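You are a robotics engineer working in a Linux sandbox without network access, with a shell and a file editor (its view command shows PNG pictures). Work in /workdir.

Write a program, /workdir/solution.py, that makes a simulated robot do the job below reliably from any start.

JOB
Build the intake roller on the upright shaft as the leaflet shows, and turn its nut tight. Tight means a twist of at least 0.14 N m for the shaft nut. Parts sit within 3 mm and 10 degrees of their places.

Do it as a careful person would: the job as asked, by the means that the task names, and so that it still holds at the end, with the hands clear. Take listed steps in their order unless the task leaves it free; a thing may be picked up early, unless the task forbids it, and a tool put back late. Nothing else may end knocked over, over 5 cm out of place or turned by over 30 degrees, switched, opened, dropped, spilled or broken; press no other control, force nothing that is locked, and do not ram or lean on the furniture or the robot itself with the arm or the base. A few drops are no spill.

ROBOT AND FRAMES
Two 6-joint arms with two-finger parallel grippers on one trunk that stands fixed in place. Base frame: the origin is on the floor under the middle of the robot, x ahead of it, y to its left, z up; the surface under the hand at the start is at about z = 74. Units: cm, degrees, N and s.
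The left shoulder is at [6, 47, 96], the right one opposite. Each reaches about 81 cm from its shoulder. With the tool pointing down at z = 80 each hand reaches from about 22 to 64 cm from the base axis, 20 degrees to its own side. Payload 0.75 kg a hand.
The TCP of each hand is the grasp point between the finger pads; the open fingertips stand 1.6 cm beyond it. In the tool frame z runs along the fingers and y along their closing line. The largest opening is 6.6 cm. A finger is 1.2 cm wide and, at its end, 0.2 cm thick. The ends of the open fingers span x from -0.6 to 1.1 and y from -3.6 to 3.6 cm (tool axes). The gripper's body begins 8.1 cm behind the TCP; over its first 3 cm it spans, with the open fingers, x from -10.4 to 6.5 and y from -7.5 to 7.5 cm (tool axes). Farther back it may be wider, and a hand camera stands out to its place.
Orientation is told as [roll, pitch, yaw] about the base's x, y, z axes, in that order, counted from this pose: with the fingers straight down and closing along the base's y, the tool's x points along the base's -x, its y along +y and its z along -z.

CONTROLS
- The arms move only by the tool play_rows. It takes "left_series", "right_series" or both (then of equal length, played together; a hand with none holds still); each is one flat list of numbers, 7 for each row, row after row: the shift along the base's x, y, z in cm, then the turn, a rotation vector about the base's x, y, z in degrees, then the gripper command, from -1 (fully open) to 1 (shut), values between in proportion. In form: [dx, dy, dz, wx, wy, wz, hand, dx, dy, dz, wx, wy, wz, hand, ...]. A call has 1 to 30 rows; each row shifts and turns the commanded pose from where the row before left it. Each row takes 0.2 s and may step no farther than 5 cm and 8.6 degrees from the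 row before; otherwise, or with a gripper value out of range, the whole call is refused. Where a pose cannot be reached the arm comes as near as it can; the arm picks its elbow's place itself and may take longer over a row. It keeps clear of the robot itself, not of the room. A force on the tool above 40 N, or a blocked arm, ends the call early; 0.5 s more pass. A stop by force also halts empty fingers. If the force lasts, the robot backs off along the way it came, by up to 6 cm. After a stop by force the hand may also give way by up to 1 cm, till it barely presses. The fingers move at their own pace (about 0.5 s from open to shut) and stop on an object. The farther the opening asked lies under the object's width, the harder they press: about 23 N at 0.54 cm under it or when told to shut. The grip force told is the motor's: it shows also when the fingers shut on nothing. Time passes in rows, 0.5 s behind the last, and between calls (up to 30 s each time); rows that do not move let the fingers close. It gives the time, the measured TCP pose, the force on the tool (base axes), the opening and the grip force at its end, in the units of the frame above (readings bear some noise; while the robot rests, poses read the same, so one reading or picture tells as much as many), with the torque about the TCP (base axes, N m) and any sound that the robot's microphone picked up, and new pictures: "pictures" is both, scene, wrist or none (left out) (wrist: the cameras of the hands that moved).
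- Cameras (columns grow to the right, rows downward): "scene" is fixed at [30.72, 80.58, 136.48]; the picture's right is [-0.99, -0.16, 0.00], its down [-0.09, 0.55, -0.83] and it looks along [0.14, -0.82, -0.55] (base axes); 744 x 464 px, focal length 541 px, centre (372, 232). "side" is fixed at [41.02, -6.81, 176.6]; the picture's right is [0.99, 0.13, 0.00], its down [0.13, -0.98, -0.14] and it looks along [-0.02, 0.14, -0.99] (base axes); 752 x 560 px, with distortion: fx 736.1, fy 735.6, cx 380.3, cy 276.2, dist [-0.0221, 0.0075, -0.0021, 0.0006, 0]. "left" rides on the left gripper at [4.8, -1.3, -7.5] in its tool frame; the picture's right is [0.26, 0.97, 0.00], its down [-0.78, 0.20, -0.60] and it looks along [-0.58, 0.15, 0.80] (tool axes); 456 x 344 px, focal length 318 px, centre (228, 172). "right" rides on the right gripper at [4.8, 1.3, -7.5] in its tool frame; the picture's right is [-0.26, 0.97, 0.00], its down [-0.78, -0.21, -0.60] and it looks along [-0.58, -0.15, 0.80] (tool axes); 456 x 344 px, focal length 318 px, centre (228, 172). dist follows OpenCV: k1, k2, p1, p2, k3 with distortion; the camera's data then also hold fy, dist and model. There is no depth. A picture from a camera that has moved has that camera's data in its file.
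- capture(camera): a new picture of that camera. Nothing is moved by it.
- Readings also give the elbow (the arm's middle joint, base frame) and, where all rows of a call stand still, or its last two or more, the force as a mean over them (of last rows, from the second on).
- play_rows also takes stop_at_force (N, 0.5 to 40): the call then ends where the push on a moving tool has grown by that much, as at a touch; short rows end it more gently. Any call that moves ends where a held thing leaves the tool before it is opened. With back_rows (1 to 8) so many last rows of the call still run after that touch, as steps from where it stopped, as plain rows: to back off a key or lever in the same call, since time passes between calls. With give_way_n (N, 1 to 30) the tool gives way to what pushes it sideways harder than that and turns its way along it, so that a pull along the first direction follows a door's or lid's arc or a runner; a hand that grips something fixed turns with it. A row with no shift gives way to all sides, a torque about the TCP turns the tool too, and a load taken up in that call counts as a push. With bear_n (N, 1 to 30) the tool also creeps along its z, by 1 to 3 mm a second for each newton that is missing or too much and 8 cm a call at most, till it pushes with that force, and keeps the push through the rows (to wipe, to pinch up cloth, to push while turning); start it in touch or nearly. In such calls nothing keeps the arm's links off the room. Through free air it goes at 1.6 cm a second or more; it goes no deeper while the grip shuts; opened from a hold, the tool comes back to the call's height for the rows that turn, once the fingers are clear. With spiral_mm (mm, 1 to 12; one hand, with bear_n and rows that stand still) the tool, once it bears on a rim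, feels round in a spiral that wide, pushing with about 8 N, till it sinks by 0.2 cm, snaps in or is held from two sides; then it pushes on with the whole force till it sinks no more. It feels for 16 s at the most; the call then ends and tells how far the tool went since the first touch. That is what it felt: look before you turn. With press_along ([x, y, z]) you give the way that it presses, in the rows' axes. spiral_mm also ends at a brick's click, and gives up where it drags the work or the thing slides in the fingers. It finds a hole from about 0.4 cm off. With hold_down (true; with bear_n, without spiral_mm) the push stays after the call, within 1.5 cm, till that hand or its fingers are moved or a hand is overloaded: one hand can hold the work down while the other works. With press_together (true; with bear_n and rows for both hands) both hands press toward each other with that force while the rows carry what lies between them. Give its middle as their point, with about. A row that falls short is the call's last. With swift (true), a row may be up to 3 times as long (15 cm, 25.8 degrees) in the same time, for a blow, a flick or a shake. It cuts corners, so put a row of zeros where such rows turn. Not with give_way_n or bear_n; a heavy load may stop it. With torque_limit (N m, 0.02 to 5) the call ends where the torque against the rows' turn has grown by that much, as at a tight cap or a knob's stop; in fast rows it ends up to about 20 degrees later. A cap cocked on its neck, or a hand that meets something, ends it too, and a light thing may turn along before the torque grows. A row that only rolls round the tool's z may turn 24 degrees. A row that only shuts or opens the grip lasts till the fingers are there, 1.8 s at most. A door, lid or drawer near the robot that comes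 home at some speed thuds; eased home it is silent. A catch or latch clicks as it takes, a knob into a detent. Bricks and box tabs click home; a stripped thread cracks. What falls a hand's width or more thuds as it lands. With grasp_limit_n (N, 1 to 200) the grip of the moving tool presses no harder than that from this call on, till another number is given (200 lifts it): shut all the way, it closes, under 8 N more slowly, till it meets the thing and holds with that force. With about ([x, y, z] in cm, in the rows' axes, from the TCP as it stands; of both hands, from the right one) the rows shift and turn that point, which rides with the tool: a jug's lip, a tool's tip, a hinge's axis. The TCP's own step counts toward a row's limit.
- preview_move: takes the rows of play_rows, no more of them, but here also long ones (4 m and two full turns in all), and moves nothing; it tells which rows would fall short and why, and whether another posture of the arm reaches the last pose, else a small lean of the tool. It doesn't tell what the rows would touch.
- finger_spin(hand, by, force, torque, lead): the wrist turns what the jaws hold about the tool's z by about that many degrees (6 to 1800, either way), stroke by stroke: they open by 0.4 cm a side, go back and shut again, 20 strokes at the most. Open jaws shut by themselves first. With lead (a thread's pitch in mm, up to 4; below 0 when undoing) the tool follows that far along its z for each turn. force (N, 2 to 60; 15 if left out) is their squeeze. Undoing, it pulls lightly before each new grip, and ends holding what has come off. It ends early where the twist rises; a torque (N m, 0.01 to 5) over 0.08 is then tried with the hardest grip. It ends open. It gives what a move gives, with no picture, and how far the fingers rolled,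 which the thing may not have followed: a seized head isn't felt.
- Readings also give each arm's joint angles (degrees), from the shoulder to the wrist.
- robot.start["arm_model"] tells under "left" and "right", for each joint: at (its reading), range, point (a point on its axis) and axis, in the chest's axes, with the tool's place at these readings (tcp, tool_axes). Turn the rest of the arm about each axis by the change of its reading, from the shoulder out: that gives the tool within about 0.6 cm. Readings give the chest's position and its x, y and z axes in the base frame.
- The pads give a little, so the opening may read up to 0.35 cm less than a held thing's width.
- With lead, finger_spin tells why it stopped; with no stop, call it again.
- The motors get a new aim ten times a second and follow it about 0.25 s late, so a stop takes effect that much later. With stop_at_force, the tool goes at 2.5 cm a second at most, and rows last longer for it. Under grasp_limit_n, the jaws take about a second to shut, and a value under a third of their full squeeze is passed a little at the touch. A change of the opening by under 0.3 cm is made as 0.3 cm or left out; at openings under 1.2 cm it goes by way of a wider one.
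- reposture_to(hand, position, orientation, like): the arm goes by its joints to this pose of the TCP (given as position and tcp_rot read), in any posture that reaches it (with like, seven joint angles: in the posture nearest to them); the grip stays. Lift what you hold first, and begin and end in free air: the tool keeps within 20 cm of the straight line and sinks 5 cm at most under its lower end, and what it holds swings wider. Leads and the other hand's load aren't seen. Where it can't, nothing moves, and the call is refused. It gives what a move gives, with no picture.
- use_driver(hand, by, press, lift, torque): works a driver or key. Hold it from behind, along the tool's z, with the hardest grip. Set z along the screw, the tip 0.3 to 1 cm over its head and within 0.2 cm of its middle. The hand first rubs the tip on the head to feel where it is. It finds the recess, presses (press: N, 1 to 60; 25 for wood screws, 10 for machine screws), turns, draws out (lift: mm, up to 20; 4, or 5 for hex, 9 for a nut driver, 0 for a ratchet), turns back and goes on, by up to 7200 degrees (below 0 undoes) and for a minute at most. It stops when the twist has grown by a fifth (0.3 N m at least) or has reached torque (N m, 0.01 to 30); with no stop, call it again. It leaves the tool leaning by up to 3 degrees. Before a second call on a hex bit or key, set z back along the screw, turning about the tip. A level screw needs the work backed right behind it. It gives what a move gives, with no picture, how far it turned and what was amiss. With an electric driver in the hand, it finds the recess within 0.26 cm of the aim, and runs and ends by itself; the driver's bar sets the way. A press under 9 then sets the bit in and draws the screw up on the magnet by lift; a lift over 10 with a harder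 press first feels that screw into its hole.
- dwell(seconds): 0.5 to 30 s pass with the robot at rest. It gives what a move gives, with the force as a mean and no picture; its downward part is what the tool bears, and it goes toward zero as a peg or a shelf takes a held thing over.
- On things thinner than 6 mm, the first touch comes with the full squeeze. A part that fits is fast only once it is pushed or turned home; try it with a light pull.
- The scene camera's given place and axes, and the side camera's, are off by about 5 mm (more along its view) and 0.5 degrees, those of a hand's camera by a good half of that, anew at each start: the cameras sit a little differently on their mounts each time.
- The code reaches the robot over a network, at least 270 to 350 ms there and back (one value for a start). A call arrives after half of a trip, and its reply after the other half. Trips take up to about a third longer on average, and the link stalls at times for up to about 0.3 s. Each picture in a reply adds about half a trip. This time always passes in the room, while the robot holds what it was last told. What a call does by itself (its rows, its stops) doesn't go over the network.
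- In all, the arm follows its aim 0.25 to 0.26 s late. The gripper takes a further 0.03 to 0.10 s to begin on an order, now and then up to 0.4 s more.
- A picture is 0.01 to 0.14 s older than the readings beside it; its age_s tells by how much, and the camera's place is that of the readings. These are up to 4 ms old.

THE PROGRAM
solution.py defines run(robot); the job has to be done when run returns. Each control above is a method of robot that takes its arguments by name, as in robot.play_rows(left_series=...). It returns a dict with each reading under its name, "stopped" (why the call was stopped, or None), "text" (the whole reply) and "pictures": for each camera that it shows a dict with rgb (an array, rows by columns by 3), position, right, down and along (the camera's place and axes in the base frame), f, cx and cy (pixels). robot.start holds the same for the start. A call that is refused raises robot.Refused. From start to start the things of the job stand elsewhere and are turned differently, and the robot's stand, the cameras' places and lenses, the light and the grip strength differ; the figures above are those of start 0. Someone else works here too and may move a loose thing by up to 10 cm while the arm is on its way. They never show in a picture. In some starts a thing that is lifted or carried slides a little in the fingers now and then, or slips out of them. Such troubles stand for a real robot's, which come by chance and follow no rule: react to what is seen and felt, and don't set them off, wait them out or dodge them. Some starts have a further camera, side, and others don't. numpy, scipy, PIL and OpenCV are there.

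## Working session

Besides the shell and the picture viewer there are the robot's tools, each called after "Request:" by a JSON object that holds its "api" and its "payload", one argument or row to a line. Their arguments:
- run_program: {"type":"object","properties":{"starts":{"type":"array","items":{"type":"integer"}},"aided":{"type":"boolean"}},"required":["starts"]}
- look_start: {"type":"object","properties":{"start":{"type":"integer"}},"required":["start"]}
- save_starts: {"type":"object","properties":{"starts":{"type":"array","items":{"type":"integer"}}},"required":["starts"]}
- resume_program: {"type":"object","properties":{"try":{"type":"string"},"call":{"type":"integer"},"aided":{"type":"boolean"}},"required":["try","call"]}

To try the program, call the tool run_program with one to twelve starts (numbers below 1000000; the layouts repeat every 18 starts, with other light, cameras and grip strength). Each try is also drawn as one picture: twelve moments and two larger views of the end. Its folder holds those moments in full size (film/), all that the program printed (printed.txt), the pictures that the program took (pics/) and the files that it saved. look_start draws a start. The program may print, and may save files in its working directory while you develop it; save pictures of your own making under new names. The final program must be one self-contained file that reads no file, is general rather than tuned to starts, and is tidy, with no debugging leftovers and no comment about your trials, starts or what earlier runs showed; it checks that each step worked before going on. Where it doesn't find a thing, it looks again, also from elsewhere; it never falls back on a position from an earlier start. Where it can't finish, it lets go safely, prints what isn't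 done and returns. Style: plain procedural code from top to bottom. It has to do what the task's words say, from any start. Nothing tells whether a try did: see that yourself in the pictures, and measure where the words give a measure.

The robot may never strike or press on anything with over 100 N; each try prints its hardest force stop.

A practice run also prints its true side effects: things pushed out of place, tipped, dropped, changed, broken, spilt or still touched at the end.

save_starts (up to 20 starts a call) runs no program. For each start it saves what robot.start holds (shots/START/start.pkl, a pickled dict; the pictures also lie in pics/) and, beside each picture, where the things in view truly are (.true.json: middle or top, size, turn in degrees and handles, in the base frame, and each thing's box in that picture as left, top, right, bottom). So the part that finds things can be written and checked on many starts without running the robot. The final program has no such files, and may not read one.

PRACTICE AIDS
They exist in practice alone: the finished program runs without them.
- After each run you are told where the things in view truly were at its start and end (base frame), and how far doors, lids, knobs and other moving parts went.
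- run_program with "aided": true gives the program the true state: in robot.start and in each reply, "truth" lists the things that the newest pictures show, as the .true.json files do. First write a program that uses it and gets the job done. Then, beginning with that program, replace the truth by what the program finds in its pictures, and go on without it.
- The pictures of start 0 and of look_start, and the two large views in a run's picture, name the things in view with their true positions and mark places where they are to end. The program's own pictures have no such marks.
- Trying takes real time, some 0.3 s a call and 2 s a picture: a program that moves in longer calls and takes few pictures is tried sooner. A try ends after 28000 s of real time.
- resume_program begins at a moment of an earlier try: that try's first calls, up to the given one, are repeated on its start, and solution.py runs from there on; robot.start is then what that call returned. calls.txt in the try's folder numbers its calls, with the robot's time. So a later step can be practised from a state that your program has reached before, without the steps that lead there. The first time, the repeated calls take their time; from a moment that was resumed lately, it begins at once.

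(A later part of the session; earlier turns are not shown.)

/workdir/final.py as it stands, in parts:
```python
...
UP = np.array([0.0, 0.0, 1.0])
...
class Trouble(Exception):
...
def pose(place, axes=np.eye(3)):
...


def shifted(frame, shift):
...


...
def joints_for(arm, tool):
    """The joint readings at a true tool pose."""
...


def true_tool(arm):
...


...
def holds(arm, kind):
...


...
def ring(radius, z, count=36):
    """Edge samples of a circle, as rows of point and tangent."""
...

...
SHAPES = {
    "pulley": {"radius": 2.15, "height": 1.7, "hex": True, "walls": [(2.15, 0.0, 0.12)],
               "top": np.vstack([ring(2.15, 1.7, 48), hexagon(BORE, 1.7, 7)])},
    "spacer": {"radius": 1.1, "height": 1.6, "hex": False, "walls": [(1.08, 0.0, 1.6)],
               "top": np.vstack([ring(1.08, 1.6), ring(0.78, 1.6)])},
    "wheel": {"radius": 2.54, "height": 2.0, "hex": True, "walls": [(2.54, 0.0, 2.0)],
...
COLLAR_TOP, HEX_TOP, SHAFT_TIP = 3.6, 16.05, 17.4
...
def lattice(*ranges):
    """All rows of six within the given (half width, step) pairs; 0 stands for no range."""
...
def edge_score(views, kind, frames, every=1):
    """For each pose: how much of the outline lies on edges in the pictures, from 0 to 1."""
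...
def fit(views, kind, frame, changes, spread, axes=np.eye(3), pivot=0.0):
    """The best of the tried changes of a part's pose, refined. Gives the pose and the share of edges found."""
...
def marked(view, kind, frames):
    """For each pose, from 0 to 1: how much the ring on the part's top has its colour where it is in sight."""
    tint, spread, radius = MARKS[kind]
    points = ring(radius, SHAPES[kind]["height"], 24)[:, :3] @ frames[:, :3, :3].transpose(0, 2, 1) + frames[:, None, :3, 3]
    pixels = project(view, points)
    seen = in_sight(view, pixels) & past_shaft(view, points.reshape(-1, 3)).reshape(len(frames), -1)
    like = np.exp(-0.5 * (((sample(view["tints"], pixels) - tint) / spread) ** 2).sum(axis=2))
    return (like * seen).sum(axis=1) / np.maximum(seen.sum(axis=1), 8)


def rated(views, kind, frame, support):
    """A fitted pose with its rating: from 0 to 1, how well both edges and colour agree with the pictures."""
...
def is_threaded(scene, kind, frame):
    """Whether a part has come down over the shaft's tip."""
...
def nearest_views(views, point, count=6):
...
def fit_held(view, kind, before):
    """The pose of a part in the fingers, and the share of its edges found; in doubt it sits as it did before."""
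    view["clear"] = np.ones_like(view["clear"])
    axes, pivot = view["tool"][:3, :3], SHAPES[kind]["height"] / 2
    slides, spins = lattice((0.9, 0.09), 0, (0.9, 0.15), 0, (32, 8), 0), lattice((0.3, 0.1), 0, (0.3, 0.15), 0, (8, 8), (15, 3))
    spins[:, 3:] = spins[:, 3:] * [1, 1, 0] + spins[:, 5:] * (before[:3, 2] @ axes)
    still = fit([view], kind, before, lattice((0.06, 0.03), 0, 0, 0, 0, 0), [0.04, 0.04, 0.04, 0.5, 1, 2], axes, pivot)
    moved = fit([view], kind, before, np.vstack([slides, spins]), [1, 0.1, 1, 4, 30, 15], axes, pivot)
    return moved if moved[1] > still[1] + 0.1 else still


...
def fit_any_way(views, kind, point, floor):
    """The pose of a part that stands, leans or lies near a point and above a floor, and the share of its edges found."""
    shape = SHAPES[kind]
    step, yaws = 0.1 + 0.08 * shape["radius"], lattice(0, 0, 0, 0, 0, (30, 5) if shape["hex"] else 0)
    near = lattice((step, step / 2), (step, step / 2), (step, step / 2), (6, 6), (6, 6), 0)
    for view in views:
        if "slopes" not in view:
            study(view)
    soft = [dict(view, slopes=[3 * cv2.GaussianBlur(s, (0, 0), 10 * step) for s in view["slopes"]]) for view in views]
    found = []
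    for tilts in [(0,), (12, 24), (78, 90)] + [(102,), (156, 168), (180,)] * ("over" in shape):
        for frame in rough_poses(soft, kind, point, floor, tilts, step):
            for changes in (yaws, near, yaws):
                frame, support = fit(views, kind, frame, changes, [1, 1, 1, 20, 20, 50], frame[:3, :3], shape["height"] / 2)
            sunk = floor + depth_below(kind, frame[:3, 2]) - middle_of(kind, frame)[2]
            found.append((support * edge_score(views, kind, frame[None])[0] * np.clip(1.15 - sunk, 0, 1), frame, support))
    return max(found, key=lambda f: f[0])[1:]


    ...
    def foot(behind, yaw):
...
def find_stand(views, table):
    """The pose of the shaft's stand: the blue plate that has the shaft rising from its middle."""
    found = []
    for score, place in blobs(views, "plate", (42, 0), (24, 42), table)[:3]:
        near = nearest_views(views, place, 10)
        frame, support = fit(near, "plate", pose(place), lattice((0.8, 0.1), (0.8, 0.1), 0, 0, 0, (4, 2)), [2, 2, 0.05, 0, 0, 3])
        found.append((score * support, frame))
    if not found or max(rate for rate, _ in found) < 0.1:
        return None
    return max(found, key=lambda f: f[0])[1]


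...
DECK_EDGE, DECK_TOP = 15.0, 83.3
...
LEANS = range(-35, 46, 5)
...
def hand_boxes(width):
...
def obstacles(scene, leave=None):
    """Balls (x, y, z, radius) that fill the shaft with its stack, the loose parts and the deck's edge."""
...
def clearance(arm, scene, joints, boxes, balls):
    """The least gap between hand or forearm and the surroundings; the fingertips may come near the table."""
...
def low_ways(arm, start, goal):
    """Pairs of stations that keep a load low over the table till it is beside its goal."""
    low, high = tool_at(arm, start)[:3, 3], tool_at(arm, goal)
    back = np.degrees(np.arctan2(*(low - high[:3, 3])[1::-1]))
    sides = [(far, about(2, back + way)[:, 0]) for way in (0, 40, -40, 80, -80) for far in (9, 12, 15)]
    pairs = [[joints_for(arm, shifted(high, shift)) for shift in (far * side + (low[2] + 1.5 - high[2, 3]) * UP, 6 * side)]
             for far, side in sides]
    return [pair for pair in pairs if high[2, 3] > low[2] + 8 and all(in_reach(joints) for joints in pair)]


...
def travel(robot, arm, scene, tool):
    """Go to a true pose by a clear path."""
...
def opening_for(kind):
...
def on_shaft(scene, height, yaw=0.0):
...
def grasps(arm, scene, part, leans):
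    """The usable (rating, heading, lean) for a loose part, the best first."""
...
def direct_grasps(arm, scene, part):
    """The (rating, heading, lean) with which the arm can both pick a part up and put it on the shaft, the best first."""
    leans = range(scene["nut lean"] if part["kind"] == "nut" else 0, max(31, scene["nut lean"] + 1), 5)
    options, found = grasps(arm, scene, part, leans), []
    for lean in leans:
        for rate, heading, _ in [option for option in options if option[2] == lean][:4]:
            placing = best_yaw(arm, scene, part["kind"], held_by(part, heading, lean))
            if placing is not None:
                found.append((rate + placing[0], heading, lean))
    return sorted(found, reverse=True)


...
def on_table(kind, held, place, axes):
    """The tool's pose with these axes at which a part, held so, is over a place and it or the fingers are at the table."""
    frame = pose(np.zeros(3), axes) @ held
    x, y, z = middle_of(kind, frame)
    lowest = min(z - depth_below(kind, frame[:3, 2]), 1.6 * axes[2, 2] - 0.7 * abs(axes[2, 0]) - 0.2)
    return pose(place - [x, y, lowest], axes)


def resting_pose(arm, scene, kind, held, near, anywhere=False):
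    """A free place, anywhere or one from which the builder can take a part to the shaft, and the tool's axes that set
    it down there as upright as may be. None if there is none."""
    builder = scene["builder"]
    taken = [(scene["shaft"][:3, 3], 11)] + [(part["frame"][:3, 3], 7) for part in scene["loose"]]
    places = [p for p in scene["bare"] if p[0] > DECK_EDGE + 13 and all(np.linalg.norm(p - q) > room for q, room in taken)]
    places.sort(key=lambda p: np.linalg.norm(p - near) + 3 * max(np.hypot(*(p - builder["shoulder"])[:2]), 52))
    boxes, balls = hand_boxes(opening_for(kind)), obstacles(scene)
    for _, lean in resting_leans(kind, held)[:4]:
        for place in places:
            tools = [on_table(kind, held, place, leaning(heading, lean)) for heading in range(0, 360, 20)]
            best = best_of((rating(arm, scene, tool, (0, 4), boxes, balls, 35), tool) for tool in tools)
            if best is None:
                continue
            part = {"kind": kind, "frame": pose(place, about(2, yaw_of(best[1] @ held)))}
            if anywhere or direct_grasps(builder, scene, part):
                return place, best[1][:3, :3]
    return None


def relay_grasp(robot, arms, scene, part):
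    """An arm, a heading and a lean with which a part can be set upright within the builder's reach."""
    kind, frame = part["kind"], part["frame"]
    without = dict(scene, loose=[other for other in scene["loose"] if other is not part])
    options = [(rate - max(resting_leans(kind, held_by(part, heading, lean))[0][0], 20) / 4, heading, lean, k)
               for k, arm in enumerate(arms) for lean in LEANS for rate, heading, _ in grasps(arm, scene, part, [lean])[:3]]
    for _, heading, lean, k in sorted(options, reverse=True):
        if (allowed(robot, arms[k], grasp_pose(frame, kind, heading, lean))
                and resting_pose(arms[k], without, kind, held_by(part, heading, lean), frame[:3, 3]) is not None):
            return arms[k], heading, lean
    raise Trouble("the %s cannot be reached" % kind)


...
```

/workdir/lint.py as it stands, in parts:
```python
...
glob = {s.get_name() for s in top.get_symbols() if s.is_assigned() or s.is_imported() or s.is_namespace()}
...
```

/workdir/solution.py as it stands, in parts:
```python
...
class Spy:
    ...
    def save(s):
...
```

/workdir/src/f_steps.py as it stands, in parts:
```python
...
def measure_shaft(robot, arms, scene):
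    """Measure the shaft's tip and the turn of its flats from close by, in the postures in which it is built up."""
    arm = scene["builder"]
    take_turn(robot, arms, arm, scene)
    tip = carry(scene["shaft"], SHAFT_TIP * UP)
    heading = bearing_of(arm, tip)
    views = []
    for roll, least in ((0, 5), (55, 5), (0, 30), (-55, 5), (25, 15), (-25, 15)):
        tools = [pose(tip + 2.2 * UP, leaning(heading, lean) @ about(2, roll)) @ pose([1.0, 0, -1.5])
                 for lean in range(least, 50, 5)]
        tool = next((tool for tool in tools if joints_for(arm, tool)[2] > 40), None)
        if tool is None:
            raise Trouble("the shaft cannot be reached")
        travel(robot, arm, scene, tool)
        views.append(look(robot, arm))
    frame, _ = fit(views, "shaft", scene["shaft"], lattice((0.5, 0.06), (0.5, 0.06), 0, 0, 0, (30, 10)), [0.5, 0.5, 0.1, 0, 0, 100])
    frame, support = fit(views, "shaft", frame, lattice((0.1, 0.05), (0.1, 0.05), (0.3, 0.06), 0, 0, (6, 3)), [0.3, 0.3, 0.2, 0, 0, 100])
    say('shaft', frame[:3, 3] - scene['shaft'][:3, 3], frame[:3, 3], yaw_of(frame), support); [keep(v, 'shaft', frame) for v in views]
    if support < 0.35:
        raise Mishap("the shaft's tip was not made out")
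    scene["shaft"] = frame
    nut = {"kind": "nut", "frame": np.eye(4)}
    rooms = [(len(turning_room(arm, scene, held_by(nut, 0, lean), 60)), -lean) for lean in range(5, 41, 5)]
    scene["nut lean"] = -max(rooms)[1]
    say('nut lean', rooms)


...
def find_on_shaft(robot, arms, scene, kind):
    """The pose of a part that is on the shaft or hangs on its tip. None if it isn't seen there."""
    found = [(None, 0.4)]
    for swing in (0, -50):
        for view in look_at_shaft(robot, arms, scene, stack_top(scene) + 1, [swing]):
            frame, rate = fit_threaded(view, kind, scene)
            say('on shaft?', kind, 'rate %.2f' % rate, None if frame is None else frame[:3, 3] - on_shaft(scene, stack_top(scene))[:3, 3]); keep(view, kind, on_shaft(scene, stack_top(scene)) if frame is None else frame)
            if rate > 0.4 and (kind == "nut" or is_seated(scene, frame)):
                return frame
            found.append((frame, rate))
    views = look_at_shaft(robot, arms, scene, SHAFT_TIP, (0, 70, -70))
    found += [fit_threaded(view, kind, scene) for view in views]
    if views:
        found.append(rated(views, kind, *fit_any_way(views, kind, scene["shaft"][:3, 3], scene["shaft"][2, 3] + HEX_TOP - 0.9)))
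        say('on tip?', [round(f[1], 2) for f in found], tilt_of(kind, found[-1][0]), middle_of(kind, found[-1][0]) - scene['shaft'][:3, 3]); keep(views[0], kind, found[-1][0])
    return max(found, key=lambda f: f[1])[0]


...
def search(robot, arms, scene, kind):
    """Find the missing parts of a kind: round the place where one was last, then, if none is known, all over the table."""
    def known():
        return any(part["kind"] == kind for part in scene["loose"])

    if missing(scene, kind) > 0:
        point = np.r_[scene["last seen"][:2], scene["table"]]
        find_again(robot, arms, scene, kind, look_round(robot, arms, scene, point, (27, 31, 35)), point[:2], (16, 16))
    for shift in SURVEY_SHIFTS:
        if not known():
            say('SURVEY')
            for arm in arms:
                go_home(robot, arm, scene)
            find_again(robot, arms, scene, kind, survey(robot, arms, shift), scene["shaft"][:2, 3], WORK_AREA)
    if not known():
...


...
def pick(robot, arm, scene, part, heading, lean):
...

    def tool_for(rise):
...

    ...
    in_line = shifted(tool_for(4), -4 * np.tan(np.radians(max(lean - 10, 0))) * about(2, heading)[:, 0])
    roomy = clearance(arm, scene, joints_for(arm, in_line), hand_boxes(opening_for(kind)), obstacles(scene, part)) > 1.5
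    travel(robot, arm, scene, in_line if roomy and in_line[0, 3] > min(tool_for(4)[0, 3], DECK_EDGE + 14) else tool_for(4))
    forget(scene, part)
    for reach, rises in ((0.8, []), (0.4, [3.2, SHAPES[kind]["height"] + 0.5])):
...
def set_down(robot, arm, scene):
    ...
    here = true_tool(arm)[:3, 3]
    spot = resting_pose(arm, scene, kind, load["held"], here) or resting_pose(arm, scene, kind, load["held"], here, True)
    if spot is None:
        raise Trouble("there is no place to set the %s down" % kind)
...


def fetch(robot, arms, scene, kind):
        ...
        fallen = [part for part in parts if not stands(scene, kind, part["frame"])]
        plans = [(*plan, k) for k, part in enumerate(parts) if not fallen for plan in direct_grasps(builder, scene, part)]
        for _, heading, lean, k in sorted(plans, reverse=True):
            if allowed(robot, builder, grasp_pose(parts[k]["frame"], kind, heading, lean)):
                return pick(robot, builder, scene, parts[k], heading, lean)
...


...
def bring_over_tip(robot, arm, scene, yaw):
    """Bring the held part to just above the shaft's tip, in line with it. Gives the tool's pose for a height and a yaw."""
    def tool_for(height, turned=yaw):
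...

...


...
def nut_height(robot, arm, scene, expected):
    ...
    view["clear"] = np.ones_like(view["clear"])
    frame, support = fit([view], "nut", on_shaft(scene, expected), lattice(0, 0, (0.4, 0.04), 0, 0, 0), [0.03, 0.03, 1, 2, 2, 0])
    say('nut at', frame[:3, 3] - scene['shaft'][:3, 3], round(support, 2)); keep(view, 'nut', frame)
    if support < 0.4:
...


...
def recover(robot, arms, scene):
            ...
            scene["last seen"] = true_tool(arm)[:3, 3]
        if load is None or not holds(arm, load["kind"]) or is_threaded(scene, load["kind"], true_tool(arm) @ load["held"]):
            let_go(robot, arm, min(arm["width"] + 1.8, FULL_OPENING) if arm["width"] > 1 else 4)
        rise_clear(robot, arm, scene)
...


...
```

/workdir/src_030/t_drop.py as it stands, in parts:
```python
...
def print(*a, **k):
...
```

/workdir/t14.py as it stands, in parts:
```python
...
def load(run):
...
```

```bash
cd /workdir && python3 - <<'EOF'
def sub(f, pairs):
    s=open(f).read()
    for a,b in pairs:
        assert s.count(a)==1,(f,a,s.count(a))
        s=s.replace(a,b)
    open(f,'w').write(s)
sub('src/d_wfind.py',[
('''    points = ring(radius, SHAPES[kind]["height"], 24)[:, :3] @ frames[:, :3, :3].transpose(0, 2, 1) + frames[:, None, :3, 3]
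''','''    points = ring(radius, SHAPES[kind]["height"], 24)[:, :3]
    points = points @ frames[:, :3, :3].transpose(0, 2, 1) + frames[:, None, :3, 3]
'''),
('''    slides, spins = lattice((0.9, 0.09), 0, (0.9, 0.15), 0, (32, 8), 0), lattice((0.3, 0.1), 0, (0.3, 0.15), 0, (8, 8), (15, 3))
''','''    slides = lattice((0.9, 0.09), 0, (0.9, 0.15), 0, (32, 8), 0)
    spins = lattice((0.3, 0.1), 0, (0.3, 0.15), 0, (8, 8), (15, 3))
'''),
('''"""The pose of a part that stands, leans or lies near a point and above a floor, and the share of its edges found."""''',
 '''"""The pose of a part that stands, leans or lies near a point and above a floor, and the share of edges found."""'''),
('''                frame, support = fit(views, kind, frame, changes, [1, 1, 1, 20, 20, 50], frame[:3, :3], shape["height"] / 2)
''','''                frame, support = fit(views, kind, frame, changes, [1, 1, 1, 20, 20, 50],
                                     frame[:3, :3], shape["height"] / 2)
'''),
('''            found.append((support * edge_score(views, kind, frame[None])[0] * np.clip(1.15 - sunk, 0, 1), frame, support))
''','''            rate = support * edge_score(views, kind, frame[None])[0] * np.clip(1.15 - sunk, 0, 1)
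            found.append((rate, frame, support))
'''),
('''        near = nearest_views(views, place, 10)
        frame, support = fit(near, "plate", pose(place), lattice((0.8, 0.1), (0.8, 0.1), 0, 0, 0, (4, 2)), [2, 2, 0.05, 0, 0, 3])
''','''        near, tries = nearest_views(views, place, 10), lattice((0.8, 0.1), (0.8, 0.1), 0, 0, 0, (4, 2))
        frame, support = fit(near, "plate", pose(place), tries, [2, 2, 0.05, 0, 0, 3])
'''),
])
sub('src/e_plan.py',[
('''    pairs = [[joints_for(arm, shifted(high, shift)) for shift in (far * side + (low[2] + 1.5 - high[2, 3]) * UP, 6 * side)]
             for far, side in sides]
''','''    down = (low[2] + 1.5 - high[2, 3]) * UP
    pairs = [[joints_for(arm, shifted(high, shift)) for shift in (far * side + down, 6 * side)] for far, side in sides]
'''),
('''"""The (rating, heading, lean) with which the arm can both pick a part up and put it on the shaft, the best first."""''',
 '''"""The (rating, heading, lean) with which the arm can pick a part up and put it on the shaft, the best first."""'''),
('''"""The tool's pose with these axes at which a part, held so, is over a place and it or the fingers are at the table."""''',
 '''"""The tool's pose with these axes that has a part, held so, over a place and it or the fingers at the table."""'''),
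('''    places = [p for p in scene["bare"] if p[0] > DECK_EDGE + 13 and all(np.linalg.norm(p - q) > room for q, room in taken)]
''','''    places = [p for p in scene["bare"]
              if p[0] > DECK_EDGE + 13 and all(np.linalg.norm(p - q) > room for q, room in taken)]
'''),
('''               for k, arm in enumerate(arms) for lean in LEANS for rate, heading, _ in grasps(arm, scene, part, [lean])[:3]]
''','''               for k, arm in enumerate(arms) for lean in LEANS
               for rate, heading, _ in grasps(arm, scene, part, [lean])[:3]]
'''),
])
sub('src/f_steps.py',[
('''    frame, _ = fit(views, "shaft", scene["shaft"], lattice((0.5, 0.06), (0.5, 0.06), 0, 0, 0, (30, 10)), [0.5, 0.5, 0.1, 0, 0, 100])
    frame, support = fit(views, "shaft", frame, lattice((0.1, 0.05), (0.1, 0.05), (0.3, 0.06), 0, 0, (6, 3)), [0.3, 0.3, 0.2, 0, 0, 100])
''','''    coarse = lattice((0.5, 0.06), (0.5, 0.06), 0, 0, 0, (30, 10))
    fine = lattice((0.1, 0.05), (0.1, 0.05), (0.3, 0.06), 0, 0, (6, 3))
    frame, _ = fit(views, "shaft", scene["shaft"], coarse, [0.5, 0.5, 0.1, 0, 0, 100])
    frame, support = fit(views, "shaft", frame, fine, [0.3, 0.3, 0.2, 0, 0, 100])
'''),
('''        found.append(rated(views, kind, *fit_any_way(views, kind, scene["shaft"][:3, 3], scene["shaft"][2, 3] + HEX_TOP - 0.9)))
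''','''        foot = scene["shaft"][:3, 3]
        found.append(rated(views, kind, *fit_any_way(views, kind, foot, foot[2] + HEX_TOP - 0.9)))
'''),
('''"""Find the missing parts of a kind: round the place where one was last, then, if none is known, all over the table."""''',
 '''"""Find the missing parts of a kind: round the place where one was last, then, if none is known, everywhere."""'''),
('''    roomy = clearance(arm, scene, joints_for(arm, in_line), hand_boxes(opening_for(kind)), obstacles(scene, part)) > 1.5
    travel(robot, arm, scene, in_line if roomy and in_line[0, 3] > min(tool_for(4)[0, 3], DECK_EDGE + 14) else tool_for(4))
''','''    gap = clearance(arm, scene, joints_for(arm, in_line), hand_boxes(opening_for(kind)), obstacles(scene, part))
    roomy = gap > 1.5 and in_line[0, 3] > min(tool_for(4)[0, 3], DECK_EDGE + 14)
    travel(robot, arm, scene, in_line if roomy else tool_for(4))
'''),
('''    spot = resting_pose(arm, scene, kind, load["held"], here) or resting_pose(arm, scene, kind, load["held"], here, True)
''','''    spot = (resting_pose(arm, scene, kind, load["held"], here)
            or resting_pose(arm, scene, kind, load["held"], here, anywhere=True))
'''),
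('''        plans = [(*plan, k) for k, part in enumerate(parts) if not fallen for plan in direct_grasps(builder, scene, part)]
''','''        plans = [(*plan, k) for k, part in enumerate(parts) if not fallen
                 for plan in direct_grasps(builder, scene, part)]
'''),
('''"""Bring the held part to just above the shaft's tip, in line with it. Gives the tool's pose for a height and a yaw."""''',
 '''"""Bring the held part in line with the shaft, just above its tip. Gives the tool's pose for a height and a yaw."""'''),
('''    frame, support = fit([view], "nut", on_shaft(scene, expected), lattice(0, 0, (0.4, 0.04), 0, 0, 0), [0.03, 0.03, 1, 2, 2, 0])
''','''    tries = lattice(0, 0, (0.4, 0.04), 0, 0, 0)
    frame, support = fit([view], "nut", on_shaft(scene, expected), tries, [0.03, 0.03, 1, 2, 2, 0])
'''),
('''        if load is None or not holds(arm, load["kind"]) or is_threaded(scene, load["kind"], true_tool(arm) @ load["held"]):
''','''        if (load is None or not holds(arm, load["kind"])
                or is_threaded(scene, load["kind"], true_tool(arm) @ load["held"])):
'''),
])
EOF
python3 mkfinal.py && python3 lint.py final.py | grep -v 'unused local'; awk 'length>120{print FNR": "$0}' final.py; grep -n -E '\b(say|keep|DEV|_pk|Spy|dev_|truth|open\()' final.py; grep -n '#' final.py
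python3 - <<'EOF'
from PIL import Image
import glob
ims=[]
for s in range(18):
    f=sorted(glob.glob('/workdir/shots/%d/pics/*side.png'%s)) 
    ims.append((s,f))
print([(s,len(f)) for s,f in ims])
EOF
```

```text
unused globals ['run']
long lines []
264:        spots.append((rays(view, [k.pt for k in keys]), np.sqrt(marks / marks.sum(axis=1, keepdims=True))))
281:    a, b = (np.einsum("nij,nj->ni", poses[k, :3, :3], r / np.linalg.norm(r, axis=1, keepdims=True))
442:    return pixels, along[..., ::-1] * [-1, 1] / (np.linalg.norm(along, axis=-1, keepdims=True) + 1e-9)
834:# ---------------------------------------------------------------- keeping clear
898:    """Pairs of stations that keep a load low over the table till it is beside its goal."""
908:    """Stations between two joint readings that keep a margin: low with a load, straight, or by points higher up.
28:# ---------------------------------------------------------------- poses and kinematics
127:# ---------------------------------------------------------------- moving
234:# ---------------------------------------------------------------- calibration
326:# ---------------------------------------------------------------- the parts' shapes
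327:# A part's frame has its origin in the middle of its underside, z up and x towards a flat of its bore.
328:# A part that looks different when turned over has that shape as "over".
413:# ---------------------------------------------------------------- fitting a shape to pictures
529:# ---------------------------------------------------------------- finding things by their colour
530:# A tint is log(red / green), log(blue / green) and log(green), counted from those of the bare table.
531:# For each thing: the tint of its top, the spread of that tint, and the radii between which it shows.
543:# From close by, a ring on each part's top has one plain colour: its tint, the spread and the ring's radius.
834:# ---------------------------------------------------------------- keeping clear
835:# Boxes (x, x, y, y, z, z) in the tool's frame; a finger's are counted outwards from its pad.
969:# ---------------------------------------------------------------- choosing poses
1149:# ---------------------------------------------------------------- looking round
1150:# Poses for the left arm as x, y, z, heading and lean; the right arm's are their mirror image.
1305:# ---------------------------------------------------------------- picking up and setting down
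1421:# ---------------------------------------------------------------- building
1629:# ---------------------------------------------------------------- the job
[(0, 1), (1, 1), (2, 1), (3, 1), (4, 1), (5, 1), (6, 1), (7, 1), (8, 1), (9, 1), (10, 1), (11, 1), (12, 1), (13, 1), (14, 1), (15, 1), (16, 1), (17, 1)]
```

```bash
cd /workdir && python3 - <<'EOF'
import json,glob
for s in range(18):
    names=set()
    f=glob.glob('/workdir/shots/%d/pics/*side.true.json'%s)
    t=json.load(open(f[0]))
    things=t if isinstance(t,list) else t.get('things',t)
    print(s,[x['name'].split()[-1] for x in things][:11]) if s in (0,5,9,13,17) else None
from PIL import Image
ims=[Image.open(glob.glob('/workdir/shots/%d/pics/*scene.png'%s)[0]).crop((0,0,372,330)) for s in range(0,18,2)]
M=Image.new('RGB',(372*3,330*3))
for k,im in enumerate(ims): M.paste(im,(372*(k%3),330*(k//3)))
M.save('v/leaflets.png')
EOF
cp final.py solution.py && python3 -m py_compile solution.py
```

```text
0 ['pulley', 'spacer', 'wheel', 'spacer', 'wheel', 'spacer', 'wheel', 'bearing', 'nut', 'shaft', 'wheel']
5 ['pulley', 'spacer', 'wheel', 'spacer', 'wheel', 'spacer', 'wheel', 'bearing', 'nut', 'shaft']
9 ['pulley', 'spacer', 'wheel', 'spacer', 'wheel', 'spacer', 'wheel', 'bearing', 'nut', 'shaft', 'carrier']
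13 ['pulley', 'spacer', 'wheel', 'spacer', 'wheel', 'spacer', 'wheel', 'bearing', 'nut', 'shaft', 'carrier']
17 ['pulley', 'spacer', 'wheel', 'spacer', 'wheel', 'spacer', 'wheel', 'bearing', 'nut', 'shaft', 'carrier']
```

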